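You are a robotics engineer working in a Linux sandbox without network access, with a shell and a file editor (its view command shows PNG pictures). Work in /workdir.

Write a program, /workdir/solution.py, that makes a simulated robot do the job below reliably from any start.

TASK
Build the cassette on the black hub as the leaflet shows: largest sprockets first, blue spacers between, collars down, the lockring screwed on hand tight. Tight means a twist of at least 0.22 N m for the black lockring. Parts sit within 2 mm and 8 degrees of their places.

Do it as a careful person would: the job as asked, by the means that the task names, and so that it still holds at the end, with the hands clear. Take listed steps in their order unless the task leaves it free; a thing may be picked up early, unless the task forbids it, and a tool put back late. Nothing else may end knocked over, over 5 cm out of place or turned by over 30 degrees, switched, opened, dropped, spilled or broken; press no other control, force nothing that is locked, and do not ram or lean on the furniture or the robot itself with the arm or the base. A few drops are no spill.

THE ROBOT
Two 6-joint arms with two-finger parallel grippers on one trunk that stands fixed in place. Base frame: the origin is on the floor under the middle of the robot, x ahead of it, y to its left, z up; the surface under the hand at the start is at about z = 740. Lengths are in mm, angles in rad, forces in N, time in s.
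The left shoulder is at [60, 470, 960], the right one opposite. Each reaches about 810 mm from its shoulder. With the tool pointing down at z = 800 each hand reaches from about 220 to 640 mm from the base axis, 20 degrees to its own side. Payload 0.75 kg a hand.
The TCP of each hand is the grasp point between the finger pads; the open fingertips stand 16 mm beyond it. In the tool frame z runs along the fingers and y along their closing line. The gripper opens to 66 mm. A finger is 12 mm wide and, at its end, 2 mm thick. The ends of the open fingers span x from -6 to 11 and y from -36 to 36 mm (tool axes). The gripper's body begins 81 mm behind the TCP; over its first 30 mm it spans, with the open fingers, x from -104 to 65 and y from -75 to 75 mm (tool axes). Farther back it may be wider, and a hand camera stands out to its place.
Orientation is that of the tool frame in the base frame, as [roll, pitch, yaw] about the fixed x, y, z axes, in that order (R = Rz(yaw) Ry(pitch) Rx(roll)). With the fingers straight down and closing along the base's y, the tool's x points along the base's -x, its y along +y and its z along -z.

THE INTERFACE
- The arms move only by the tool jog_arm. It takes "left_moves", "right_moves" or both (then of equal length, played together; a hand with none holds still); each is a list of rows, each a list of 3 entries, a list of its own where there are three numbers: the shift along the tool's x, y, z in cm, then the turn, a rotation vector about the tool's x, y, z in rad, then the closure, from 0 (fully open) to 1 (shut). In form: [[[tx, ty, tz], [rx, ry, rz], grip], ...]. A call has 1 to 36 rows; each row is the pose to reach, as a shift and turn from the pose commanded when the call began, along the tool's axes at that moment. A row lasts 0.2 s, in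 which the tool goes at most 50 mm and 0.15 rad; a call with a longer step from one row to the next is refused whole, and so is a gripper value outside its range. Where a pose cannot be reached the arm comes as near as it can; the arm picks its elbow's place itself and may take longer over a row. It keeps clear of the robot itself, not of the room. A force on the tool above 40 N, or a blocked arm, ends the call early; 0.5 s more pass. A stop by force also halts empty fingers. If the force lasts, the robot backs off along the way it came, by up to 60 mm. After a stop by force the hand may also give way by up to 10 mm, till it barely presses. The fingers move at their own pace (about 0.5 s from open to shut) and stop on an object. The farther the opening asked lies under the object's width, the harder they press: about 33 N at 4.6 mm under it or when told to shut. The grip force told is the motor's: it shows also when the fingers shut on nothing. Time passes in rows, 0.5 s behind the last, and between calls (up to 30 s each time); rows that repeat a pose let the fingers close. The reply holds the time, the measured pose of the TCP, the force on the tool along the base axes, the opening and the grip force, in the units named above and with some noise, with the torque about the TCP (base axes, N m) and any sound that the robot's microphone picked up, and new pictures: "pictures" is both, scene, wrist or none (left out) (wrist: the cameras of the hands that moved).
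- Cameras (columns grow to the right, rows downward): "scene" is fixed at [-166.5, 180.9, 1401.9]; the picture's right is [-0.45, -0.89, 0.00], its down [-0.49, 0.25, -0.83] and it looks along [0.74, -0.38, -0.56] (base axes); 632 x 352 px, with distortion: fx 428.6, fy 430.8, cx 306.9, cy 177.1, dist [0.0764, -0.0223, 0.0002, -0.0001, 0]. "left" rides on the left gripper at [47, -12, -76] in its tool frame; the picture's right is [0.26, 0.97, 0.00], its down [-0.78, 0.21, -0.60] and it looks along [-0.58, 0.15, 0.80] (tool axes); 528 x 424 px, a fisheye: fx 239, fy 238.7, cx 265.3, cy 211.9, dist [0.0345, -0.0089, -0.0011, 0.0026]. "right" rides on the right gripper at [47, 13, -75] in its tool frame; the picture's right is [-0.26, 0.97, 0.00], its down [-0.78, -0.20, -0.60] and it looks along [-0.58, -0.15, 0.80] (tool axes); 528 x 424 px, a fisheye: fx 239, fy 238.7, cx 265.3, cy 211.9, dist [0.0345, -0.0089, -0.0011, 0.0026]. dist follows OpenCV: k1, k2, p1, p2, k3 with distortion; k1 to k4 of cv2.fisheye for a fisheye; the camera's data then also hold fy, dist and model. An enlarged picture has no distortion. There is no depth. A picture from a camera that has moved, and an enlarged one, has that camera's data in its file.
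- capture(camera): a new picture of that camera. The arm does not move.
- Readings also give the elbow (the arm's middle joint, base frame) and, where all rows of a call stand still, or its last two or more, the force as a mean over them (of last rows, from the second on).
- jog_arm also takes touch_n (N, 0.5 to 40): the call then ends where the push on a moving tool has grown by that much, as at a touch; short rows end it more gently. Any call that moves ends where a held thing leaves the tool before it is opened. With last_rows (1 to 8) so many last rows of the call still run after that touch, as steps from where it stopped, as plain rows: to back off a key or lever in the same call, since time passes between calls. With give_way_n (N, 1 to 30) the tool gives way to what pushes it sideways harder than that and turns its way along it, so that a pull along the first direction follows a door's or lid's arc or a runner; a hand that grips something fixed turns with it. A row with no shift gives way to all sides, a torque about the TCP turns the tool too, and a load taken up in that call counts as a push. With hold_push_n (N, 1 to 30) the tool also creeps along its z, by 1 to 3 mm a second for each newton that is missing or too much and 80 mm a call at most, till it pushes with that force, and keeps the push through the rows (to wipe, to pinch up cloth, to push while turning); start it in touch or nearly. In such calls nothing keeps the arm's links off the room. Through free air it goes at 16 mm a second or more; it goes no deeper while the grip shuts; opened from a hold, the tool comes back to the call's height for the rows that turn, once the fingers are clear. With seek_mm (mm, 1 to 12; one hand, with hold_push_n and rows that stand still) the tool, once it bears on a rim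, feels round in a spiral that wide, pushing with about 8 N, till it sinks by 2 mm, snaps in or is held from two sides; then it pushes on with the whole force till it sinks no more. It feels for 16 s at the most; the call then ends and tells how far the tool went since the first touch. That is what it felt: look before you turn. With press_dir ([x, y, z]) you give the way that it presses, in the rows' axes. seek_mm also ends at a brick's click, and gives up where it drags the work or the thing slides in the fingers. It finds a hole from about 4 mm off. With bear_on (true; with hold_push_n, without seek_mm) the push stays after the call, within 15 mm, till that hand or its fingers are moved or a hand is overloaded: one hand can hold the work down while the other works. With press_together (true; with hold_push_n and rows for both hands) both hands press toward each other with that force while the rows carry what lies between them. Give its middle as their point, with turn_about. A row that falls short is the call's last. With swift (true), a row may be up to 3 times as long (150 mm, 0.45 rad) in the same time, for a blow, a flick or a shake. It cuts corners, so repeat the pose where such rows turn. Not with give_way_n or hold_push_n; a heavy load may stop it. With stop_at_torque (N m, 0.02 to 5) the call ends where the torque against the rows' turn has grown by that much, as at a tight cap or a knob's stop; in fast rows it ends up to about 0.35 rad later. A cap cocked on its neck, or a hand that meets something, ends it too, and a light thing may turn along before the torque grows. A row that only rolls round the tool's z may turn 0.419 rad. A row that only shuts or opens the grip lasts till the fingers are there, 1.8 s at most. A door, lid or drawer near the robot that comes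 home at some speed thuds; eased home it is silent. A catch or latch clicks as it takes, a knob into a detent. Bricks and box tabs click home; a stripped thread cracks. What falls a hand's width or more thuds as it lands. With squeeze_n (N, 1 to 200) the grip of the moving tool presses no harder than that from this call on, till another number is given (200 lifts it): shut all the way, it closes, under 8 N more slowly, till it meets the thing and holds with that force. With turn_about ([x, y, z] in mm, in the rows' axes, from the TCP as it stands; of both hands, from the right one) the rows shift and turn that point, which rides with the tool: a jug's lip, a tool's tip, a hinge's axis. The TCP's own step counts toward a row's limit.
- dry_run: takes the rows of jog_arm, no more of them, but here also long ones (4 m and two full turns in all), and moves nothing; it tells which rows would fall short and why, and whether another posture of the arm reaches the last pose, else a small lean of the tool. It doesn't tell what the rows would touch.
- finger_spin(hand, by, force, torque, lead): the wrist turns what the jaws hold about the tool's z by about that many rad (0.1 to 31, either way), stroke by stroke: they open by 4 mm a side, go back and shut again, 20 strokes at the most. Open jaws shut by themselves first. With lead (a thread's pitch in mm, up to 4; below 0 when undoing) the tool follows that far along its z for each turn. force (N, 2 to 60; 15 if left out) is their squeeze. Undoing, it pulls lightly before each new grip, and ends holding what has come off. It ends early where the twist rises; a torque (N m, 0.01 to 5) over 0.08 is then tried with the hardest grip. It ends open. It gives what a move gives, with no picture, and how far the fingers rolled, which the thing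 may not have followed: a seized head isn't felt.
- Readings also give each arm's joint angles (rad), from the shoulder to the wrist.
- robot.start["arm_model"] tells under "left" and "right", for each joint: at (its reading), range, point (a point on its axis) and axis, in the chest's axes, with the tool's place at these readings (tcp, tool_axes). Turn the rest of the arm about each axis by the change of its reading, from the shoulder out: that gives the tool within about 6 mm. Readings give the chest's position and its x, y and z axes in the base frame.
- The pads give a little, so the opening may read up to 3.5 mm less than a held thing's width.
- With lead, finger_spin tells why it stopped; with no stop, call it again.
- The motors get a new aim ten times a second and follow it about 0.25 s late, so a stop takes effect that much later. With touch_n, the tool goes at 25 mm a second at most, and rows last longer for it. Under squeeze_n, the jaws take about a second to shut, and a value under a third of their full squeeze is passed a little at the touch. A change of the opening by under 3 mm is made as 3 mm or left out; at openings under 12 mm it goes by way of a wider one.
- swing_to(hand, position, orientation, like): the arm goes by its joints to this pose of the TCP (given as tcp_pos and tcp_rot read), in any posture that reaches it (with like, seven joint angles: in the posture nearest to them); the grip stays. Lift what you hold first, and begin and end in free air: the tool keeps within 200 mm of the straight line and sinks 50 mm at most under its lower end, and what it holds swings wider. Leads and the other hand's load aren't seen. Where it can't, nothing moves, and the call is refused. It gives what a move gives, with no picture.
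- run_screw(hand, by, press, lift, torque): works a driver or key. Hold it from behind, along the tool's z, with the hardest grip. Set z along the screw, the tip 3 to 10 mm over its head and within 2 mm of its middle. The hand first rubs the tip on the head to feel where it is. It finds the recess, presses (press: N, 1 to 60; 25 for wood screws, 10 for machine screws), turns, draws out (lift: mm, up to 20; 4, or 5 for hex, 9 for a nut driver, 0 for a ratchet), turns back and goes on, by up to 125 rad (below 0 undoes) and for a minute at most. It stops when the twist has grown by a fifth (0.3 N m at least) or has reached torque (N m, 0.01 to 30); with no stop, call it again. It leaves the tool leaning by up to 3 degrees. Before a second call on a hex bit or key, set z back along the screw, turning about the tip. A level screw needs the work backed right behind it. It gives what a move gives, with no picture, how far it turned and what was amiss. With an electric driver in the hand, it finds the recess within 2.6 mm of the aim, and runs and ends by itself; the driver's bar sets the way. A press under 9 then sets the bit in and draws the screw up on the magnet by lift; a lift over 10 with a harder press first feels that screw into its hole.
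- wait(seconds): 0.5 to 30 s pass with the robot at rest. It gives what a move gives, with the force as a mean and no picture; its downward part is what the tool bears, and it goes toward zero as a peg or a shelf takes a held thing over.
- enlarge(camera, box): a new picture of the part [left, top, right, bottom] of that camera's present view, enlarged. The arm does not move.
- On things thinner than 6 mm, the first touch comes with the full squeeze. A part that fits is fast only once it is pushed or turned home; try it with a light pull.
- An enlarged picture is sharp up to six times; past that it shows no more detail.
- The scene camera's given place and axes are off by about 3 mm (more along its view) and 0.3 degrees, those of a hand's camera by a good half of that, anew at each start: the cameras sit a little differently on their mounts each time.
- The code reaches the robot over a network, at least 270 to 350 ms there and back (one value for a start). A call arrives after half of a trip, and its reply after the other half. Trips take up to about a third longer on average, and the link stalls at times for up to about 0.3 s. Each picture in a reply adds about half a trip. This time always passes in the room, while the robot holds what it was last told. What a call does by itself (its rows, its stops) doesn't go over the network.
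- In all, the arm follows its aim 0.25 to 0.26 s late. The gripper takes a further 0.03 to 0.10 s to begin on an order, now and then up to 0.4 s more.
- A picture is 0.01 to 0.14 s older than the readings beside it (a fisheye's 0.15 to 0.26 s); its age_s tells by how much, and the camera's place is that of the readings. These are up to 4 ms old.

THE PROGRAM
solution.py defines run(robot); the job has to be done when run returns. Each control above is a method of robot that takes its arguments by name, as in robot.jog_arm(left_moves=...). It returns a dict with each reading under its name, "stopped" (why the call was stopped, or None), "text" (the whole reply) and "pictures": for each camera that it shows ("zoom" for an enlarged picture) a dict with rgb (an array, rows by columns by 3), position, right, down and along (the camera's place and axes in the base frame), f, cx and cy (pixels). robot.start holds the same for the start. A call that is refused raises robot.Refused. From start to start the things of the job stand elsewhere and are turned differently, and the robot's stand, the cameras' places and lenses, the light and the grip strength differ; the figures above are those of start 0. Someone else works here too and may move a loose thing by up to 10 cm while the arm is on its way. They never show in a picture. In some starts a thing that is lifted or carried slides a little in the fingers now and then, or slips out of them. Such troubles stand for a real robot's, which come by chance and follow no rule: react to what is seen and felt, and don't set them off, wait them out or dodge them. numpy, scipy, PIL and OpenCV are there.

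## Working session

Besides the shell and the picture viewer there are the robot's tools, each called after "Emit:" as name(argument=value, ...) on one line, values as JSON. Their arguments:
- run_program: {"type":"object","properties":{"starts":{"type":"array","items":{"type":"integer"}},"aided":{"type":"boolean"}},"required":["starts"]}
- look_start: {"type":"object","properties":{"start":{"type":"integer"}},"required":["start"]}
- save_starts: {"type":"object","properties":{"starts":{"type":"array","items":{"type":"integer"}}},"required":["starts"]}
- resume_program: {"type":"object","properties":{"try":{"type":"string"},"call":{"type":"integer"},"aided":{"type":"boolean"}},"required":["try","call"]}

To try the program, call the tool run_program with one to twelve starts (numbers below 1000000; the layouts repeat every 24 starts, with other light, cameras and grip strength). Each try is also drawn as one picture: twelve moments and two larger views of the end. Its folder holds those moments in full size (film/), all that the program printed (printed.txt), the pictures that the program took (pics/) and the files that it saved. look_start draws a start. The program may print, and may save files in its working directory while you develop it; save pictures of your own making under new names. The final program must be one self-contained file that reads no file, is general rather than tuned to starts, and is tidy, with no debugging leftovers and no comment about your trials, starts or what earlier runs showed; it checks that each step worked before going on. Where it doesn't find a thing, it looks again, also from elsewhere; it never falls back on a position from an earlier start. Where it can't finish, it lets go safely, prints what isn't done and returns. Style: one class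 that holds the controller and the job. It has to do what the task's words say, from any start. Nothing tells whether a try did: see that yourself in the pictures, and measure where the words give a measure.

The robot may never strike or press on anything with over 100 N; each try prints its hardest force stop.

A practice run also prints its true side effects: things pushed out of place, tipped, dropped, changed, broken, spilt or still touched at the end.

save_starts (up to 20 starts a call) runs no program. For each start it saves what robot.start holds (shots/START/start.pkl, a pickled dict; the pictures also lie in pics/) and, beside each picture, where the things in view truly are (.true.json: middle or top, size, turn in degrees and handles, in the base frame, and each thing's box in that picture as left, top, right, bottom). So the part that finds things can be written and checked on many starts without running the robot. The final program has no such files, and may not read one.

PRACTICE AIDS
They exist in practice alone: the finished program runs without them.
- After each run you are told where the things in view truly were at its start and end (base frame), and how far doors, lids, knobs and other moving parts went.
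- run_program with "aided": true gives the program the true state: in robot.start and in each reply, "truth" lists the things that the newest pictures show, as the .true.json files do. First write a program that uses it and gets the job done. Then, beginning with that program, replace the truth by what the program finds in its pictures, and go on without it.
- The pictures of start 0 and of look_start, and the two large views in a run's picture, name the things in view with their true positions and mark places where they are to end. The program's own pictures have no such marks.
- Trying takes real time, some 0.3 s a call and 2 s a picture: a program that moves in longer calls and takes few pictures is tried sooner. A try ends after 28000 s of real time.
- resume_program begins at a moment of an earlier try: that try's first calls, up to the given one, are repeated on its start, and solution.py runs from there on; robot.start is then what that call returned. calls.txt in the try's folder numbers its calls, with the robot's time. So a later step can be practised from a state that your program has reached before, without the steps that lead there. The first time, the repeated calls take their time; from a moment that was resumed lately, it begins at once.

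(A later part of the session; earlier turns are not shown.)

```bash
cd /workdir && wc -l src/*.py && cat src/a_head.py src/b_geom.py src/c_cam.py
```

```text
   17 src/a_head.py
  181 src/b_geom.py
   95 src/c_cam.py
  124 src/d_bench.py
  119 src/e_parts.py
  118 src/e_shape.py
  103 src/f_fit.py
  363 src/m_job.py
  344 src/n_job.py
   52 src/z_dev.py
   42 src/zz_probe.py
 1558 total
"""Builds the cassette on the black hub.

The hand cameras first survey the bench, which also calibrates both arms.  Each part is then found, gripped,
measured in the fingers, lined up with the splines of the freehub by sight, slid on and checked.  The lockring
is screwed on last.  Lengths are in mm and angles in rad; poses are 4 x 4 matrices.
"""
from functools import lru_cache
from types import SimpleNamespace as Record

import cv2
import numpy as np
from scipy.ndimage import map_coordinates
from scipy.spatial.transform import Rotation

DEG = np.pi / 180
UP = np.array([0.0, 0.0, 1.0])
TABLE_Z = 740.0


# ---------------------------------------------------------------- poses and least squares

def pose(R=None, p=(0, 0, 0)):
    T = np.eye(4)
    if R is not None:
        T[:3, :3] = R
    T[:3, 3] = p
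    return T


def shift(x, y, z):
    return pose(p=(x, y, z))


def turn(vector):
    return pose(cv2.Rodrigues(np.array(vector, float))[0])


def turn_z(angle):
    c, s = np.cos(angle), np.sin(angle)
    return np.array([[c, -s, 0, 0], [s, c, 0, 0], [0, 0, 1, 0], [0, 0, 0, 1]])


def turn_y(angle):
    c, s = np.cos(angle), np.sin(angle)
    return np.array([[c, 0, s, 0], [0, 1, 0, 0], [-s, 0, c, 0], [0, 0, 0, 1]])


POINT_DOWN = turn_y(np.pi)


def inverse(T):
    return pose(T[:3, :3].T, -T[:3, :3].T @ T[:3, 3])


def carry(T, points):
    return np.asarray(points, float) @ T[:3, :3].T + T[:3, 3]


def rotvec(T):
    return Rotation.from_matrix(T[:3, :3]).as_rotvec()


def nudged(T, x):
    """T shifted by x[:3] and turned by x[3:6] in its own axes."""
    return T @ pose(turn(x[3:6])[:3, :3], x[:3])


def blend(A, B, share):
    return pose(A[:3, :3] @ turn(share * rotvec(inverse(A) @ B))[:3, :3], A[:3, 3] + share * (B[:3, 3] - A[:3, 3]))


def unit(v):
    v = np.asarray(v, float)
    return v / np.maximum(np.linalg.norm(v, axis=-1, keepdims=True), 1e-9)


def level(angle):
    return np.stack([np.cos(angle), np.sin(angle), np.zeros_like(angle)], -1)


def wrap(angle, period=2 * np.pi):
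    return (angle + period / 2) % period - period / 2


def solve(residual, x, spread, scale, rounds=3):
    """Robust Gauss-Newton fit.  x has a prior of zero with the given spread; residuals over scale count less."""
    x = np.array(x, float)
    free = np.flatnonzero(spread)
    steps = np.eye(len(x))[free] * spread
    for _ in range(rounds):
        r = residual(x)
        J = np.array([residual(x + 1e-3 * step) - r for step in steps]).T * 1e3
        dx = np.zeros(len(free))
        for _ in range(3):
            weight = 1 / (scale ** 2 + (r + J @ dx) ** 2)
            H = J.T @ (J * weight[:, None]) + np.eye(len(free))
            dx = -np.linalg.solve(H, J.T @ (weight * r) + x[free] / spread[free])
        x += dx @ steps
    return x


# ---------------------------------------------------------------- arms

SIDE = {"left": -1, "right": 1}
OTHER = {"left": "right", "right": "left"}
UPPER_ARM = np.array([59.5, 0.0, 300.0])
FOREARM = 300.0
HAND = 199.7
JOINT_RANGE = np.array([[-3.05, 3.05], [-1.81, 1.22], [0.2, 3.1], [-3.05, 3.05], [-1.83, 2.19], [-3.05, 3.05]])
# Errors of an arm: joint zeros (6), bending under weight (2), base pose (6) and camera mount (6).
ERROR_MEAN = np.r_[np.zeros(6), 0.02 * DEG, 0.12 * DEG, np.zeros(12)]
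ERROR_SPREAD = np.r_[np.array([1, 1, 1, 2.5, 2.5, 2.5, 0.03, 0.08]) * DEG, [5] * 3, [0.3 * DEG] * 3,
                     [1.5] * 3, [0.2 * DEG] * 3]


def shoulder(hand):
    return np.array([60.0, -470.0 * SIDE[hand], 960.0])


def outward(hand, point):
    """The heading from the shoulder to point."""
    return np.arctan2(*(point - shoulder(hand))[1::-1])


def links(hand, q):
    """The poses of the elbow, the wrist and the tool."""
    s = SIDE[hand]
    elbow = pose(p=shoulder(hand)) @ turn_z(s * q[0]) @ turn_y(q[1]) @ pose(p=UPPER_ARM)
    wrist = elbow @ turn_y(q[2]) @ shift(0, 0, FOREARM)
    return elbow, wrist, wrist @ turn_z(s * q[3]) @ turn_y(q[4]) @ turn_z(s * q[5]) @ shift(0, 0, HAND)


def forward(hand, q):
    return links(hand, q)[2]


def joints_for(hand, T):
    """The joint angles, elbow up and wrist bent down, that put the tool at T; None if it is too far."""
    s = SIDE[hand]
    w = T[:3, 3] - HAND * T[:3, 2] - shoulder(hand)
    upper, offset = np.linalg.norm(UPPER_ARM), np.arctan2(UPPER_ARM[0], UPPER_ARM[2])
    cosine = (w @ w - upper ** 2 - FOREARM ** 2) / (2 * upper * FOREARM)
    if abs(cosine) > 1:
        return None
    bend, heading = np.arccos(cosine), np.arctan2(w[1], w[0])
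    lean = np.arctan2(np.hypot(w[0], w[1]), w[2]) - np.arctan2(FOREARM * np.sin(bend), upper + FOREARM * cosine)
    M = (turn_z(heading) @ turn_y(lean + bend)).T @ pose(T[:3, :3])
    return np.array([s * heading, lean - offset, bend + offset, s * np.arctan2(M[1, 2], M[0, 2]),
                     np.arccos(np.clip(M[2, 2], -1, 1)), s * np.arctan2(M[2, 1], -M[2, 0])])


def joint_margin(q):
    """How far the arm is from a joint's end, from full stretch and from a straight wrist."""
    if q is None:
        return -1.0
    return min((q - JOINT_RANGE[:, 0]).min(), (JOINT_RANGE[:, 1] - q).min(), q[4] - 0.1)


def weight_torques(hand, q, load=0.0):
    """The torque of the arm's weight and of a load (kg) at the shoulder and the elbow (N m)."""
    elbow, wrist, tool = links(hand, q)
    out = level(SIDE[hand] * q[0]) / 1000
    e, w, h, t = (np.vstack([elbow[:3, 3], wrist[:3, 3], carry(tool, [(0, 0, -110), (0, 0, 40)])]) - shoulder(hand)) @ out
    return 9.81 * np.array([0.4 * e + 0.35 * (e + w) + 0.9 * h + load * t, 0.35 * (w - e) + 0.9 * (h - e) + load * (t - e)])


def joint_errors(hand, q, errors):
    return errors[:6] + np.r_[0, errors[6:8] * weight_torques(hand, q), 0, 0, 0]


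def base_error(hand, errors):
    return nudged(pose(p=shoulder(hand)), errors[8:14]) @ pose(p=-shoulder(hand))


def true_tool(hand, q, errors):
    return base_error(hand, errors) @ forward(hand, q + joint_errors(hand, q, errors))


def true_joints(hand, T, errors):
    """The readings at which the tool is truly at T."""
    q = joints_for(hand, inverse(base_error(hand, errors)) @ T)
    return None if q is None else q - joint_errors(hand, q, errors)


def true_camera(view, errors):
    return true_tool(view.hand, view.q, errors) @ nudged(view.mount, errors[14:20])


def read_joints(hand, reply):
    """The joint readings, refined by the finer reading of the tool's pose."""
    q = np.delete(reply[hand + "_joint angles"], 2)
    goal = pose(Rotation.from_euler("xyz", reply[hand + "_tcp_rot"]).as_matrix(), reply[hand + "_tcp_pos"])

    def residual(x):
        off = inverse(goal) @ forward(hand, q + x)
        return np.r_[off[:3, 3] / 0.15, rotvec(off) / 0.0007] / 10

    return q + solve(residual, np.zeros(6), np.full(6, 0.001), 0.1, rounds=1)


# ---------------------------------------------------------------- pictures

def picture_pose(picture):
    axes = np.array([picture["right"], picture["down"], picture["along"]], float).T
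    return pose(Rotation.from_matrix(axes).as_matrix(), picture["position"])


def make_view(picture, hand, q, balance=None):
    """A hand camera's picture with its lens data, and its colours in units of the bench's grey."""
    rgb = cv2.GaussianBlur(np.asarray(picture["rgb"], np.float32), (0, 0), 0.7 if "dist" in picture else 1.0)
    if balance is None:
        top = rgb.max(2)
        plain = (rgb.sum(2) > 150) & (top - rgb.min(2) < 0.3 * top) & (top < 245)
        balance = np.median(rgb[plain], 0) if plain.sum() > 500 else np.full(3, 128, np.float32)
    T = picture_pose(picture)
    return Record(hand=hand, q=q, mount=inverse(forward(hand, q)) @ T, T=T, rgb=rgb / balance, balance=balance,
                  focal=np.array([picture["f"], picture.get("fy", picture["f"])]),
                  centre=np.array([picture["cx"], picture["cy"]]), fisheye=picture.get("dist"))


def fisheye_radius(angle, k):
    a2 = angle ** 2
    return angle * (1 + a2 * (k[0] + a2 * (k[1] + a2 * (k[2] + a2 * k[3]))))


def project(view, points, T=None):
    T = view.T if T is None else T
    c = (np.asarray(points, float) - T[:3, 3]) @ T[:3, :3]
    if view.fisheye is None:
        scale = 1 / np.maximum(c[..., 2], 1e-3)
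    else:
        r = np.maximum(np.hypot(c[..., 0], c[..., 1]), 1e-9)
        scale = fisheye_radius(np.minimum(np.arctan2(r, c[..., 2]), 1.5), view.fisheye) / r
    return c[..., :2] * scale[..., None] * view.focal + view.centre


def sample(image, pixels, fill=0.0):
    where = [pixels[..., 1], pixels[..., 0]]
    if image.ndim == 2:
        return map_coordinates(image, where, order=1, cval=fill)
    return np.stack([map_coordinates(image[..., c], where, order=1, cval=fill) for c in range(image.shape[2])], -1)


def plane_image(view, T, half, step):
    """The picture as it would be painted on the x-y plane of T, for +-half mm about its origin."""
    ticks = np.arange(-round(half / step), round(half / step) + 1) * step
    x, y = np.meshgrid(ticks, ticks)
    pixels = project(view, carry(T, np.stack([x, y, np.zeros_like(x)], -1))).astype(np.float32)
    return cv2.remap(view.rgb, pixels[..., 0], pixels[..., 1], cv2.INTER_LINEAR)


def tint(rgb, colour):
    """About 1 where the colour is seen and about 0 on anything grey, whatever the brightness."""
    r, g, b = np.moveaxis(rgb, -1, 0)
    total = r + g + b + 0.12
    if colour == "wood":
        return np.minimum(r - b, 4 * (g - b)) / total / 0.25
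    if colour == "blue":
        return (b - r) / total / 0.2
    return (r - 2 * g + b) / total / 0.5


def edge_normals(view, points, tangents):
    """Pixels of edge points, and the unit normals there: to the right of the tangent, seen from the camera."""
    pixels = project(view, points)
    along = unit(project(view, points + 0.2 * tangents) - pixels)
    return pixels, np.stack([-along[:, 1], along[:, 0]], -1)


def peaks(strength, offsets, allowed, reach):
    """The best allowed peak in each row, near ones preferred: its offset and its strength."""
    inner = strength[:, 1:-1]
    is_peak = (inner >= strength[:, :-2]) & (inner >= strength[:, 2:]) & allowed[:, 1:-1]
    k = 1 + np.argmax(np.where(is_peak, inner * (1 - 0.4 * (offsets[1:-1] / reach) ** 2), 0), 1)
    rows = np.arange(len(k))
    before, at, after = strength[rows, k - 1], strength[rows, k], strength[rows, k + 1]
    fine = 0.5 * (before - after) / np.minimum(before - 2 * at + after, -1e-6)
    return offsets[k] + (offsets[1] - offsets[0]) * np.clip(fine, -1, 1), at * is_peak[rows, k - 1]


def colour_edges(view, points, tangents, colour, reach):
    """Where a coloured thing ends against the bright bench, within reach pixels of these outline points."""
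    pixels, normals = edge_normals(view, points, tangents)
    offsets = np.arange(-reach - 4, reach + 4.01, 0.5)
    rgb = sample(view.rgb, pixels[:, None] + normals[:, None] * offsets[:, None])
    cue = tint(rgb, colour)
    allowed = (cue[:, 2:-14] > 0.45) & (np.abs(cue[:, 14:-2]) < 0.4) & (rgb[:, 16:].mean(-1) > 0.3)
    offset, strength = peaks(cue[:, 6:-10] - cue[:, 10:-6], offsets[8:-8], allowed, reach)
    return Record(pixels=pixels + normals * offset[:, None], normals=normals, seen=strength > 0.25)


def edge_misses(view, points, edges, T=None):
    return ((project(view, points, T) - edges.pixels) * edges.normals).sum(1)[edges.seen]
```

```bash
cd /workdir && cat src/d_bench.py src/e_parts.py src/e_shape.py
```

```text
# ---------------------------------------------------------------- the boards and the hub's foot on the bench

SLABS = {"board": Record(length=236.6, width=144.2, height=7.5, colour="wood"),
         "holder": Record(length=210.7, width=100.5, height=6.6, colour="wood"),
         "foot": Record(length=118.3, width=88.0, height=6.5, colour="blue")}
SHADED_EDGE = 3.0  # the lowest millimetres of a slab's side are too dark to show its colour


def slab_pose(place):
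    return shift(place[0], place[1], TABLE_Z) @ turn_z(place[2])


def slab_outline(slab, eye):
    """Points and tangents of a slab's outline as seen from eye, in the slab's own frame."""
    points, tangents = [], []
    for k in range(4):
        out, along = level(k * np.pi / 2), level((k + 1) * np.pi / 2)
        depth, span = (slab.length, slab.width) if k % 2 == 0 else (slab.width, slab.length)
        t = np.linspace(-0.46, 0.46, 20)[:, None] * span
        points.append(out * depth / 2 + along * t + UP * (slab.height if eye @ out < depth / 2 else SHADED_EDGE))
        tangents.append(np.tile(along, (len(t), 1)))
    return np.vstack(points), np.vstack(tangents)


def slab_edges(view, name, place, reach):
    T = slab_pose(place)
    points, tangents = slab_outline(SLABS[name], carry(inverse(T), view.T[:3, 3]))
    edges = colour_edges(view, carry(T, points), tangents @ T[:3, :3].T, SLABS[name].colour, reach)
    edges.points = points
    return edges


def rectangle_match(evidence, slab, step):
    """For each pixel of a map, the best score and heading of the slab lying there with a free rim around it."""
    ticks = np.arange(-round(0.7 * slab.length / step), round(0.7 * slab.length / step) + 1) * step
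    x, y = np.meshgrid(ticks, ticks)
    best, heading = np.full(evidence.shape, -9, np.float32), np.zeros(evidence.shape)
    for angle in np.arange(-180, 0, 4) * DEG:
        u, v = x * np.cos(angle) + y * np.sin(angle), y * np.cos(angle) - x * np.sin(angle)
        outside = np.maximum(np.abs(u) - slab.length / 2, np.abs(v) - slab.width / 2)
        inner, rim = outside < -3, (outside > 3) & (outside < 18)
        kernel = inner / inner.sum() - 0.5 * rim / rim.sum()
        score = cv2.filter2D(evidence, -1, kernel.astype(np.float32), borderType=cv2.BORDER_CONSTANT)
        heading[score > best] = angle
        best = np.maximum(best, score)
    return best, heading


def find_slabs(views):
    """Rough places (x, y, heading) of the slabs that these views show, by name."""
    half, step = 500, 4.0
    centre = shift(450, -100, TABLE_Z + 7)
    maps = [plane_image(view, centre, half, step) for view in views]
    grey = [(m.mean(-1) > 0.45) & (np.abs(tint(m, "wood")) < 0.3) for m in maps]
    evidence = {colour: np.clip(sum((tint(m, colour) > 0.45) * (m.mean(-1) > 0.08) - 0.7 * g
                                    for m, g in zip(maps, grey)), -0.7, 1).astype(np.float32)
                for colour in ("wood", "blue")}
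    ticks = np.arange(len(maps[0])) * step - half
    x, y = np.meshgrid(ticks + centre[0, 3], ticks + centre[1, 3])
    found = {}
    for name, slab in SLABS.items():
        score, heading = rectangle_match(evidence[slab.colour], slab, step)
        for other in found.values():
            distance = np.hypot(x - other[0], y - other[1])
            score[(distance < 150) if slab.colour == "wood" else (distance > 400)] = -9
        k = np.unravel_index(np.argmax(score), score.shape)
        if score[k] > 0.45:
            found[name] = np.array([x[k], y[k], heading[k]])
    return found


def align_view(view, places):
    """Turns a view whose direction is some degrees off till the slabs cover their colours."""
    grid = np.array([(u, v, 0) for u in np.linspace(-0.46, 0.46, 12) for v in np.linspace(-0.45, 0.45, 7)])
    grey = (view.rgb.mean(-1) > 0.45) & (np.abs(tint(view.rgb, "wood")) < 0.3)
    layers = [(cv2.GaussianBlur((tint(view.rgb, SLABS[name].colour) > 0.45) - grey.astype(np.float32), (0, 0), 2),
               carry(slab_pose(place), grid * (SLABS[name].length, SLABS[name].width, 0)))
              for name, place in places.items()]
    tries = [view.T @ turn(np.array([a, b, c]) * DEG)
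             for a in np.arange(-9, 9.1, 1.5) for b in np.arange(-9, 9.1, 1.5) for c in np.arange(-6, 6.1, 2)]
    view.T = max(tries, key=lambda T: sum(sample(image, project(view, points, T)).sum() for image, points in layers))


def fit_slab(view, name, place):
    """Refines a slab's place in a view whose own place is known."""
    for reach in (10, 6, 3):
        edges = slab_edges(view, name, place, reach)
        place = place + solve(lambda x: edge_misses(view, carry(slab_pose(place + x), edges.points), edges),
                              np.zeros(3), np.array([20, 20, 0.2]), 0.4 + reach / 5)
    return place


def adjust_bench(views, places, errors, reaches):
    """Fits the arms' errors and the slabs' places to the outlines in all views; returns the outline points seen."""
    names, hands = list(places), sorted({view.hand for view in views})
    size = len(ERROR_MEAN)
    start = np.array([places[name] for name in names])
    spread = np.r_[np.tile(ERROR_SPREAD, len(hands)), np.tile([60, 60, 0.3], len(names))]
    x = np.r_[np.concatenate([errors[hand] - ERROR_MEAN for hand in hands]), np.zeros(start.size)]

    def unpack(x):
        return ({hand: ERROR_MEAN + x[k * size:(k + 1) * size] for k, hand in enumerate(hands)},
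                dict(zip(names, start + x[len(hands) * size:].reshape(-1, 3))))

    def residual(x):
        arm_errors, slab_places = unpack(x)
        misses = []
        for view, found in zip(views, measured):
            T = true_camera(view, arm_errors[view.hand])
            misses += [edge_misses(view, carry(slab_pose(slab_places[name]), edges.points), edges, T)
                       for name, edges in found.items()]
        return np.concatenate(misses)

    for reach in reaches:
        measured = [{name: slab_edges(view, name, places[name], reach) for name in names} for view in views]
        x = solve(residual, x, spread, 0.4 + reach / 5, rounds=1)
        for known, fitted in zip((errors, places), unpack(x)):
            known.update(fitted)
        for view in views:
            view.T = true_camera(view, errors[view.hand])
    return [{name: int((np.abs(edge_misses(view, carry(slab_pose(places[name]), edges.points), edges)) < 1).sum())
             for name, edges in found.items()} for view, found in zip(views, measured)]


# ---------------------------------------------------------------- the parts, in the leaflet's order

HUB_HEIGHT = 157.0
SPLINE_LENGTH = 35.0
PLATE = 1.8
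FINGER_END = 16.0
FINGER_EDGES = (-6.0, 11.0)
OPEN_WIDTH = 66.0


def pitch_radius(teeth):
    return 6.35 / np.sin(np.pi / teeth)


def standing(name, teeth, height, slot, grip, release):
    """A sprocket in the holder, taken by its faces; grip is the fingertips' distance from its middle."""
    radius = pitch_radius(teeth) + 1.4
    return Record(name=name, kind="sprocket", teeth=teeth, radius=radius, height=height, bore=16.2, grip=grip,
                  release=release, hand="left", slab="holder", home=shift(slot, 0, 9.5 + radius) @ turn_y(np.pi / 2))


def lying(name, kind, teeth, peg):
    """A part on the peg board, taken by its rim."""
    radius, height, bore, level = {"spacer": (20.75, 2.52, 18.0, 23.3), "lockring": (19.5, 14.0, 11.0, 17.0),
                                   "sprocket": (pitch_radius(max(teeth, 11)) + 1.4, 4.3, 16.2, 24.1)}[kind]
    return Record(name=name, kind=kind, teeth=teeth, radius=radius, height=height, bore=bore, grip=radius - 7,
                  release=None, hand="right", slab="board", home=shift(*peg, level))


def cassette_parts():
    """A part's frame lies in its middle, with z toward the lockring.  Levels count from the top of the freehub:
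    bottom is that of the seated part's underside, release that at which the fingers can go no deeper."""
    parts = [standing("sprocket cluster", 30, 10.44, 41, 28, -33.5),
             lying("first spacer", "spacer", 0, (-85, -42)),
             standing("21-tooth sprocket", 21, PLATE, -40, 27, -9.5),
             lying("second spacer", "spacer", 0, (0, 42)),
             standing("19-tooth sprocket", 19, PLATE, 80, 26, -8.0),
             lying("third spacer", "spacer", 0, (85, -42)),
             standing("17-tooth sprocket", 17, PLATE, -80, 25, -6.0),
             standing("15-tooth sprocket", 15, 4.3, 0, 23.5, -6.0),
             lying("13-tooth sprocket", "sprocket", 13, (-85, 42)),
             lying("11-tooth sprocket", "sprocket", 11, (0, -42)),
             lying("lockring", "lockring", 0, (85, 42))]
    level = -SPLINE_LENGTH
    for part in parts:
        part.bottom, level = (-2.6 if part.kind == "lockring" else level), level + part.height
        part.state, part.pose, part.mass = "home", None, 0.3 if part.teeth == 30 else 0.002 * part.teeth
    return parts


def face_grasps(part):
    """Poses of the tool in the part's frame that pinch it by its faces."""
    middle = (part.height - PLATE) / 2 if part.teeth in (13, 15) else 0.0
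    return [turn_z(a * DEG) @ shift(-part.grip - FINGER_END, 0, middle) @ turn_y(np.pi / 2) @ turn_z(side * np.pi / 2)
            for a in range(0, 360, 5) for side in (-1, 1)]


def pinch(lean, height, floor):
    """The tool from above, closing along y and leaning by so many degrees toward x, with its pads centred on
    the point (0, 0, height) and their lowest corners at floor."""
    lean, depth = lean * DEG, height - floor
    inward = min(depth / max(np.tan(2 * abs(lean)), 1e-3), np.ptp(FINGER_EDGES) / 2 - depth * np.tan(abs(lean)))
    side, corner = (1, FINGER_EDGES[1]) if lean >= 0 else (-1, FINGER_EDGES[0])
    return shift(-side * inward, 0, floor) @ POINT_DOWN @ turn_y(-lean) @ shift(-corner, 0, -FINGER_END)


def pivoted(held, angle):
    """A held part's pose after it has turned about the fingers' closing line."""
    return pose(turn_y(angle)[:3, :3] @ held[:3, :3], held[:3, 3])


# ---------------------------------------------------------------- room to move

HAND_BALLS = np.array([[0, y, -85, 22] for y in (-58, -29, 0, 29, 58)]
                      + [[54, 0, -80, 25], [-60, 0, -122, 24], [-95, 0, -117, 30]]
                      + [[-3, 0, z, 38] for z in (-120, -160, -200)], float)
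FINGER_TIPS = [len(HAND_BALLS) + k for k in (0, 1, 3, 4)]


def arm_balls(hand, q, errors, opening):
    """Balls (x, y, z, radius) that cover the forearm, the gripper and the fingers."""
    T = true_tool(hand, q, errors)
    elbow, wrist = links(hand, q)[0][:3, 3], carry(T, (0, 0, -HAND))
    fingers = [[x, side * (opening / 2 + y), z, r] for side in (-1, 1)
               for x, y, z, r in ((2, 1, 11, 6), (0, 6, -8, 13), (0, 14, -40, 26))]
    balls = np.vstack([HAND_BALLS, fingers])
    forearm = [[*(elbow + share * (wrist - elbow)), 38] for share in np.linspace(0, 0.85, 6)]
    return np.vstack([np.c_[carry(T, balls[:, :3]), balls[:, 3]], forearm])


def part_balls(part, T):
    rim = carry(T, (part.radius - 6) * level(np.linspace(0, 2 * np.pi, 20, endpoint=False)))
    return np.c_[rim, np.full(len(rim), max(6, part.height / 2 + 2))]


def bench_boxes(places, parts):
    """Boxes (x, y, heading, half length, half width, top) for the slabs, their pegs and their slots."""
    boxes = [[*places[name], slab.length / 2, slab.width / 2, TABLE_Z + 8] for name, slab in SLABS.items()]
    boxes.append([0, 0, 0, 175, 110, 835])
    for part in parts:
        x, y = (slab_pose(places[part.slab]) @ part.home)[:2, 3]
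        size = (17, 17, 24) if part.slab == "board" else (12, 36, 38) if part.teeth == 30 else (8, 30, 26)
        boxes.append([x, y, places[part.slab][2], size[0], size[1], TABLE_Z + size[2]])
    return np.array(boxes)


def clearance(balls, others):
    """The least gap between these balls and the others' balls and boxes, the bench and the leaflet behind."""
    x, y, z, r = balls.T
    gaps = np.linalg.norm(balls[:, None, :3] - others.balls[:, :3], axis=-1) - others.balls[:, 3]
    bx, by, heading, length, width, top = others.boxes.T[:, :, None]
    u, v = ((x - bx) * np.cos(a) + (y - by) * np.sin(a) for a in (heading, heading + np.pi / 2))
    beyond = np.array([np.abs(u) - length, np.abs(v) - width, z - top])
    boxes = np.linalg.norm(np.maximum(beyond, 0), axis=0) + np.minimum(beyond.max(0), 0)
    front = max(590, (bx + length * np.abs(np.cos(heading)) + width * np.abs(np.sin(heading))).max() + 12)
    leaflet = np.maximum.reduce([0.9 * (front - x) + 0.42 * (z - TABLE_Z), z - 1010, -420 - y])
    return (np.minimum.reduce([gaps.min(1), boxes.min(0), z - TABLE_Z, leaflet]) - r).min()


# ---------------------------------------------------------------- outlines of the hub and the parts
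# An outline is an array of edge points, each with its place, its tangent and the normals of its two faces.

def edge_points(a, b, face, other, spacing):
    """Outline points spread along the straight edges from a to b."""
    rows = []
    for a, b, face, other in zip(*np.broadcast_arrays(a, b, face, other)):
        count = max(1, int(np.linalg.norm(b - a) / spacing))
        rows += [[a + (b - a) * (k + 0.5) / count, unit(b - a), face, other] for k in range(count)]
    return np.array(rows)


def loop(corners, levels, spacing, hollow):
    """The edges of a wall on a closed polygon; levels lists (z, +1 or -1) for its top and bottom edges."""
    ends = np.roll(corners, -1, 0)
    out = np.cross(unit(ends - corners), -UP if hollow else UP)
    return np.vstack([edge_points(corners + z * UP, ends + z * UP, out, side * UP, spacing) for z, side in levels])


def wall(radii, angles, levels, spacing, hollow=False):
    return loop(np.asarray(radii, float)[..., None] * level(np.asarray(angles, float)), levels, spacing, hollow)


def circle(radius, levels, hollow=False, count=60):
    return wall(radius / np.cos(np.pi / count), np.arange(count) * 2 * np.pi / count, levels, 99, hollow)


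def ninefold(outline):
    return np.vstack([outline @ turn_z(k * 40 * DEG)[:3, :3].T for k in range(9)])


def teeth_outline(teeth, levels):
    shares = np.array([0.0, 0.07, 0.14, 0.23, 0.32, 0.41, 0.5])
    heights = np.array([2.0, 2.0, 0.06, -1.37, -2.97, -3.65, -3.78])
    shares, heights = np.r_[-shares[:0:-1], shares[1:-1]], np.r_[heights[:0:-1], heights[1:-1]]
    angles = (np.arange(teeth)[:, None] + 0.5 + shares).ravel() * 2 * np.pi / teeth
    return wall(np.tile(heights, teeth) + pitch_radius(teeth), angles, levels, 9)


def bore_outline(levels):
    angles = np.arange(9)[:, None] * 40 + np.array([-10.32, 0, 10.32, 10.32, 20, 29.68])
    return wall(np.tile([17.38] * 3 + [16.2] * 3, 9), angles.ravel() * DEG, levels, 1.3, True)


def window_outline(outer, levels):
    angles = np.linspace(7.11, 32.89, 5) * DEG
    return ninefold(wall([outer] * 5 + [24.08] * 5, np.r_[angles, angles[::-1]], levels, 3.5, True))


def hole_outline(centre, radius, levels):
    return ninefold(loop(radius * level(np.arange(12) * np.pi / 6) + (centre, 0, 0), levels, 9, True))


@lru_cache(None)
def part_outlines(kind, teeth, side):
    """The round or nine-fold features of a part, and its teeth, as they show from above (side 1) or below (-1)."""
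    def faces(height):
        return [(height / 2, 1), (-height / 2, -1)]

    if kind == "spacer":
        return [np.vstack([circle(18.03, faces(2.7), True), circle(20.4, faces(2.7))])]
    if kind == "lockring":
        rings = [circle(10.98, [(7 * side, side)], True), circle(19.05, [(7, 1), (-0.36, -1)])]
        return [np.vstack(rings + ([circle(13.5, [(-7, -1)])] if side < 0 else []))]
    if teeth == 30:
        windows = window_outline(39.62 if side > 0 else 51.73, [(5.22 * side, side), ((5.22 - PLATE) * side, -side)])
        rims = [teeth_outline(30, [(PLATE - 5.22, 1), (-5.22, -1)])]
        if side > 0:
            rims += [teeth_outline(27, [(PLATE / 2, 1)]), teeth_outline(24, [(5.22, 1)])]
        return [np.vstack([bore_outline(faces(10.44)), windows]), np.vstack(rims)]
    if teeth <= 15:
        inner = [bore_outline(faces(4.21))] + ([circle(20.38, [(-2.1, -1)])] if side < 0 else [])
        return [np.vstack(inner), teeth_outline(teeth, [(2.1, 1), (2.1 - PLATE, -1)])]
    both = faces(PLATE)
    holes = {21: window_outline(33.54, both), 19: hole_outline(27.26, 5.68, both), 17: hole_outline(25.25, 3.64, both)}
    return [np.vstack([bore_outline(both), holes[teeth]]), teeth_outline(teeth, both)]


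@lru_cache(None)
def hub_outlines():
    """The round features of the freehub and its ribs; the origin is the middle of its top, a rib lies on x."""
    rounds = [circle(13.85, [(0, 1)], True), circle(15.3, [(0, 1)]),
              circle(6.99, [(3.02, 1)], count=36), circle(8.47, [(1.44, 1)], count=36)]
    out, side = np.eye(3)[:2]
    ribs = [edge_points([[17.25, -2.64, -1.25]], [[17.25, 2.64, -1.25]], out, UP, 1.3)]
    for s in (-1, 1):
        corner = [[17.25, s * 2.64, -1.25]]
        ribs += [edge_points([[15.97, s * 1.48, 0]], corner, UP, s * side, 1.0),
                 edge_points(corner, [[17.25, s * 2.64, -12]], out, s * side, 2.5)]
    return np.vstack(rounds), ninefold(np.vstack(ribs))


def finger_corners(T, opening):
    """The corners of each finger; the first four are those of its tip."""
    return [carry(T, [[x, side * (opening / 2 + y), z] for x, y, z in (
        (-3, 0, 16), (7, 0, 16), (-3, 2, 16), (7, 2, 16), (-28, 4, -45), (28, 4, -45), (-28, 28, -42), (28, 28, -42))])
        for side in (-1, 1)]


def mask_fingers(view, fingers):
    free = np.ones(view.rgb.shape[:2], np.float32)
    for corners in fingers:
        if carry(inverse(view.T), corners)[:, 2].min() > 5:
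            cv2.fillConvexPoly(free, cv2.convexHull(np.round(project(view, corners)).astype(np.int32)), 0)
    view.free = cv2.erode(free, np.ones((11, 11)), borderValue=0)
    view.covers, view.maps = [], None


def part_cover(part, T):
    """A cover is a pile of flat rings that hides what lies behind it."""
    levels = (0, 7) if part.kind == "lockring" else (-part.height / 2, part.height / 2)
    return Record(T=T, levels=levels, inner=part.bore - 0.5, outer=part.radius)


def hub_cover(T):
    return Record(T=T, levels=np.arange(0, -SPLINE_LENGTH, -3), inner=0, outer=16.0)
```

```bash
cd /workdir && cat src/f_fit.py src/z_dev.py src/zz_probe.py build.py
```

```text
# ---------------------------------------------------------------- finding a known outline in a picture

def edge_maps(view):
    """For eight directions, how clearly an edge of that direction shows at each pixel of the halved picture."""
    small = cv2.resize(view.rgb, None, fx=0.5, fy=0.5, interpolation=cv2.INTER_AREA)
    gx, gy = (cv2.Sobel(np.sqrt(small + 0.05), -1, *order) for order in ((1, 0), (0, 1)))
    strength = [np.linalg.norm(np.cos(a) * gx + np.sin(a) * gy, axis=-1) for a in np.arange(8) * np.pi / 8]
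    clear = [np.maximum(strength[k] - strength[(k + 4) % 8], 0) for k in range(8)]
    floor = 0.05 + 2 * np.median(strength[0])
    maps = [(c / (c + floor)).astype(np.float32) for c in clear]
    return np.array([cv2.GaussianBlur(m, (0, 0), 0.8) - cv2.GaussianBlur(m, (0, 0), 5) for m in maps])


def in_sight(view, outline, T):
    """Those points of the outline at T that face the camera, lie in the picture and are not covered."""
    sight = unit(carry(inverse(T), view.T[:3, 3]) - outline[:, 0])
    outline = outline[np.einsum("nij,nj->ni", outline[:, 2:], sight).max(1) > 0.1]
    points = carry(T, outline[:, 0])
    free = sample(view.free, project(view, points)) > 0.99
    for cover in view.covers:
        eye, local = carry(inverse(cover.T), view.T[:3, 3]), carry(inverse(cover.T), points)
        share = (np.array(cover.levels)[:, None] - eye[2]) / (local[:, 2] - eye[2])
        radius = np.linalg.norm((eye + share[..., None] * (local - eye))[..., :2], axis=-1)
        free &= ((share > 1) | (radius < cover.inner) | (radius > cover.outer)).all(0)
    return outline[free]


def match(view, outline, poses, reach):
    """The best of these poses, each shifted across the line of sight by up to reach mm."""
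    if view.maps is None:
        view.maps = edge_maps(view)
    distance = np.linalg.norm(poses[0][:3, 3] - view.T[:3, 3])
    span = int(reach * view.focal[0] / distance / 2) + 1
    padded = np.pad(view.maps, ((0, 0), (span, span + 1), (span, span + 1)))
    windows = np.lib.stride_tricks.sliding_window_view(padded, (2 * span + 1,) * 2, (1, 2))
    best = (-np.inf, poses[0], (0, 0))
    for T in poses:
        seen = in_sight(view, outline, T)
        pixels, normals = edge_normals(view, carry(T, seen[:, 0]), seen[:, 1] @ T[:3, :3].T)
        column, row = (pixels / 2 + 0.25).astype(int).T
        direction = np.round(np.arctan2(normals[:, 1], normals[:, 0]) * 8 / np.pi).astype(int) % 8
        score = windows[direction, row, column].sum(0) / (len(seen) + 0.1 * len(outline))
        if score.max() > best[0]:
            best = (score.max(), T, np.array(np.unravel_index(score.argmax(), score.shape))[::-1] - span)
    _, T, offset = best
    across = view.T[:3, :2].T
    slope = project(view, T[:3, 3] + across) - project(view, T[:3, 3])
    return pose(p=np.linalg.solve(slope.T, 2.0 * np.array(offset)) @ across) @ T


def outline_edges(view, outline, T, reach):
    """The edges in the picture that lie within reach pixels of the outline at T."""
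    seen = in_sight(view, outline, T)
    pixels, normals = edge_normals(view, carry(T, seen[:, 0]), seen[:, 1] @ T[:3, :3].T)
    offsets = np.arange(-reach - 1.5, reach + 1.51, 0.5)
    line, along = pixels[:, None] + normals[:, None] * offsets[:, None], normals[:, None, ::-1] * (1, -1)
    left, right = sample(view.rgb, line - along), sample(view.rgb, line + along)
    rgb = (left + right) / 2
    strength = np.linalg.norm(rgb[:, 4:] - rgb[:, :-4], axis=-1)
    straight = np.linalg.norm(left - right, axis=-1)[:, 2:-2] < 0.6 * strength
    offset, peak = peaks(strength, offsets[2:-2], straight, reach)
    return Record(points=seen[:, 0], pixels=pixels + normals * offset[:, None], normals=normals, seen=peak > 0.035)


def refine(views, outline, T, spread, reaches=(4, 2.5, 1.5), prior=None):
    """Fits the outline's pose to the edges; returns it with the share of the outline that was confirmed."""
    prior = T if prior is None else prior
    x = np.r_[(inverse(prior) @ T)[:3, 3], rotvec(inverse(prior) @ T)]
    for reach in reaches:
        found = [outline_edges(view, outline, nudged(prior, x), reach) for view in views]

        def residual(x):
            return np.concatenate([edge_misses(view, carry(nudged(prior, x), edges.points), edges)
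                                   for view, edges in zip(views, found)])

        x = solve(residual, x, np.array(spread, float), 0.3 + reach / 4, rounds=2)
    count = sum(len(edges.points) for edges in found)
    return nudged(prior, x), (np.abs(residual(x)) < 0.8).sum() / (count + 0.1 * len(outline) * len(views))


def deeper(view, T, steps):
    """T moved along the line of sight by each of these distances."""
    return [pose(p=step * unit(T[:3, 3] - view.T[:3, 3])) @ T for step in steps]


def find_part(view, part, guesses, reach, twist, spread):
    """The part's pose in this view, within reach mm and twist degrees of one of the guesses, and how well it fits."""
    side = 1 if (view.T[:3, 3] - guesses[0][:3, 3]) @ guesses[0][:3, 2] > 0 else -1
    outlines = part_outlines(part.kind, part.teeth, side)
    whole = np.vstack(outlines)
    twists = np.arange(-twist, twist + 0.1) * DEG if part.teeth else [0]
    if part.teeth and twist >= 20:
        rough = [match(view, outline, [T @ turn_z(a) for T in guesses for a in angles], reach)
                 for outline, angles in ((outlines[0], twists[::2]), (outlines[1], twists[::2] * 9 / part.teeth))]
        guesses = [rough[0] @ turn_z(k * 40 * DEG) for k in range(9)]
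        guesses += [rough[1] @ turn_z(k * 2 * np.pi / part.teeth) for k in range(part.teeth)]
        T = match(view, whole, guesses, 1)
        T = match(view, whole, [U @ turn_z(a * DEG) for U in deeper(view, T, range(-4, 5, 2)) for a in (-1, 0, 1)], 1)
    else:
        T = match(view, whole, [T @ turn_z(a) for T in guesses for a in twists], reach)
    return refine([view], whole, T, np.r_[spread, 0.05 * bool(part.teeth)])


import pickle, traceback, time
np.set_printoptions(linewidth=200, suppress=True, precision=2)
LOG = []
OUT = open('dev.txt', 'w')
def say(*a):
    print(*[round(float(x), 2) if isinstance(x, (float, np.floating)) else x for x in a], file=OUT, flush=True)
class Spy:
    def __init__(self, robot):
        self._r = robot; self.start = robot.start; self.Refused = robot.Refused; self.n = 0
    def __getattr__(self, name):
        def call(**k):
            r = getattr(self._r, name)(**k); self.n += 1
            LOG.append((name, k, {a: b for a, b in r.items() if a not in ('text', 'pictures')}))
            if r.get('stopped') or any('reach' in a for a in r): say('call', self.n, name, 't', r.get('t'), 'STOP', r.get('stopped'), [(a, r[a]) for a in r if 'reach' in a], r.get('left_tcp_pos'), r.get('right_tcp_pos'))
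            if r.get('heard'): say('call', self.n, 'heard', r['heard'])
            return r
        return call
VIEWS = []
T0 = time.time()
def keep(view, tag, part=None, T=None, hub=None):
    d = next((d for d in VIEWS[::-1] if d['id'] == id(view)), None)
    if d is not None: d.update(tag=tag, part=part and part.name, fit=T, hub=hub, covers=view.covers, guess=None if part is None else part.pose)
def mark(job, name):
    say('##', name, 'call', job.robot.n, 't', job.reply.get('t'), 'real', int(time.time() - T0))
    state = {k: v for k, v in vars(job).items() if k != 'robot' and not callable(v)}
    state['reply'] = {k: v for k, v in job.reply.items() if k != 'pictures'}
    state['arms'] = {h: Record(**vars(a)) for h, a in job.arms.items()}
    for a in state['arms'].values():
        if hasattr(a, 'lens'): a.lens = Record(**{**vars(a.lens), 'rgb': np.zeros(a.lens.rgb.shape, bool)[..., :1], 'free': None, 'maps': None})
    pickle.dump(state, open('state_%d.pkl' % job.robot.n, 'wb'))
def dev(job_steps, resume=None):
    def run(robot):
        if resume:
            job = CassetteJob.__new__(CassetteJob); vars(job).update(pickle.load(open('/workdir/runs/%s/state_%d.pkl' % resume, 'rb')))
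            job.robot = Spy(robot); job.robot.n = resume[1]
        else:
            job = CassetteJob(Spy(robot))
        def placed(v, _f=job.placed):
            v = _f(v); d = {k: x for k, x in vars(v).items() if k not in ('free', 'maps')}; d['rgb'] = np.clip(v.rgb * v.balance + 0.5, 0, 255).astype('u1'); d['call'] = job.robot.n
            d['tools'] = {h: job.tool(h) for h in SIDE}; d['open'] = {h: job.reply[h + '_opening'] for h in SIDE}; d['id'] = id(v)
            VIEWS.append(d); return v
        job.placed = placed
        try:
            job_steps(job)
        except Exception:
            print(traceback.format_exc()[-1500:]); say('CRASH', traceback.format_exc()[-1500:])
        say('## end call', job.robot.n, 't', job.reply.get('t'), 'real', int(time.time() - T0))
        pickle.dump(dict(log=LOG, views=VIEWS, errors=job.errors, places=job.places, hub=job.hub), open('log.pkl', 'wb'))
    return run
run = dev(CassetteJob.build)
TRUE={'sprocket cluster':'sprocket cluster','21-tooth sprocket':'twenty-one-tooth sprocket','19-tooth sprocket':'nineteen-tooth sprocket','17-tooth sprocket':'seventeen-tooth sprocket','15-tooth sprocket':'fifteen-tooth sprocket','13-tooth sprocket':'thirteen-tooth sprocket','11-tooth sprocket':'eleven-tooth sprocket','lockring':'black lockring'}
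def probe(job):
    rng=np.random.default_rng(int(job.robot.start['left_tcp_pos'][0]*10))
    for hand in SIDE: job.fix_aim(hand, job.arms[hand].q)
    job.survey(); job.find_hub()
    for part in job.parts:
      try:
        hand=part.hand; arm=job.arms[hand]; job.park(OTHER[hand])
        grasp=job.best_grasp(part,hand,job.own_grasps(part)); planned=part.pose@grasp.T; job.grip(hand,grasp.spread)
        if not job.look_close(part,hand,grasp): say('not seen',part.name); continue
        job.take(part,hand,job.best_grasp(part,hand,job.own_grasps(part),near=planned))
        early=rng.random()<0.5
        try:
            job.glide(hand,shift(0,0,rng.uniform(20,55) if early else 55)@job.tool(hand),6)
            if not early:
                e,part.heading=job.best_heading(part,inverse(arm.held),job.obstacles(hand,hub=False)); part.target=job.hub@turn_z(part.heading)
                way=job.route(hand,job.joints(hand,job.over_hub(part,26))); u=rng.uniform(0.15,0.9)*len(way)
                for q in way[:int(u)]: job.swing(hand,q)
                job.swing(hand,arm.q+(way[int(u)]-arm.q)*(u%1))
            part.pose=job.tool(hand)@arm.held; arm.load=None; job.grip(hand,66)
        except InterruptedError as e: say('TROUBLE',e)
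        say('## drop',part.name,early,part.pose[:3,3]); part.state='lost'
        job.glide(hand,shift(0,0,25)@job.tool(hand),8); job.park(hand)
        point=np.r_[part.pose[:2,3],755]
        eye=min(SIDE,key=lambda h:np.linalg.norm(point-shoulder(h)))
        job.aim_camera(eye,point,job.slant_sights(eye,point,0.45),280)
        job.look(eye); things=LOG[-1][2]['truth']; things=things['things'] if isinstance(things,dict) else things
        mine=[t for t in things if t['name']==TRUE.get(part.name,'blue spacer')]
        if part.kind=='spacer': mine=[t for t in mine if all(np.linalg.norm(np.array(t['centre'])+job.hub[:3,3]-(510,-105,897.5)-p.pose[:3,3])>9 for p in job.parts if p.kind=='spacer' and p.state in('home','found'))]
        say('truth',mine); VIEWS[-1].update(tag='wide',part=part.name,truth=mine,drop=part.pose)
        if not mine: continue
        c=np.array(mine[0]['centre'])+job.hub[:3,3]-(510,-105,897.5)
        others=[(p.name,p.state,p.pose) for p in job.parts]
        at=np.r_[c[:2]+rng.uniform(-28,28,2),760]
        job.zoom(eye,at,part.radius+50); VIEWS[-1].update(tag='far',part=part.name,truth=mine[0],centre=c,at=at,others=others)
        at=np.r_[c[:2]+(part.radius+55)*level(rng.uniform(0,6.3))[:2],760]
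        job.zoom(eye,at,part.radius+50); VIEWS[-1].update(tag='miss',part=part.name,truth=mine[0],centre=c,at=at,others=others)
        job.aim_camera(eye,c,job.slant_sights(eye,c,0.75,first=50*rng.choice([-1,1])),170)
        job.zoom(eye,c,part.radius+14); VIEWS[-1].update(tag='near',part=part.name,truth=mine[0],centre=c,others=others)
        part.state='found'; part.pose=pose(p=c)
      except (InterruptedError,job.robot.Refused) as e: say('TROUBLE',e)
run=dev(probe)
import glob,sys
parts=sorted(glob.glob('/workdir/src/[a-y]_*.py'))
core=''.join(open(p).read() for p in parts)
open('/workdir/core.py','w').write(core+'\n\ndef say(*a): pass\ndef keep(*a, **k): pass\ndef mark(*a): pass\n')
if sys.argv[1:]==['final']:
    open('/workdir/solution.py','w').write(''.join(l for l in core.splitlines(True) if not l.rstrip().endswith('# dev')))
elif len(sys.argv)>1:
    open('/workdir/solution.py','w').write(core+''.join(open(p).read() for p in sys.argv[1:]))
```

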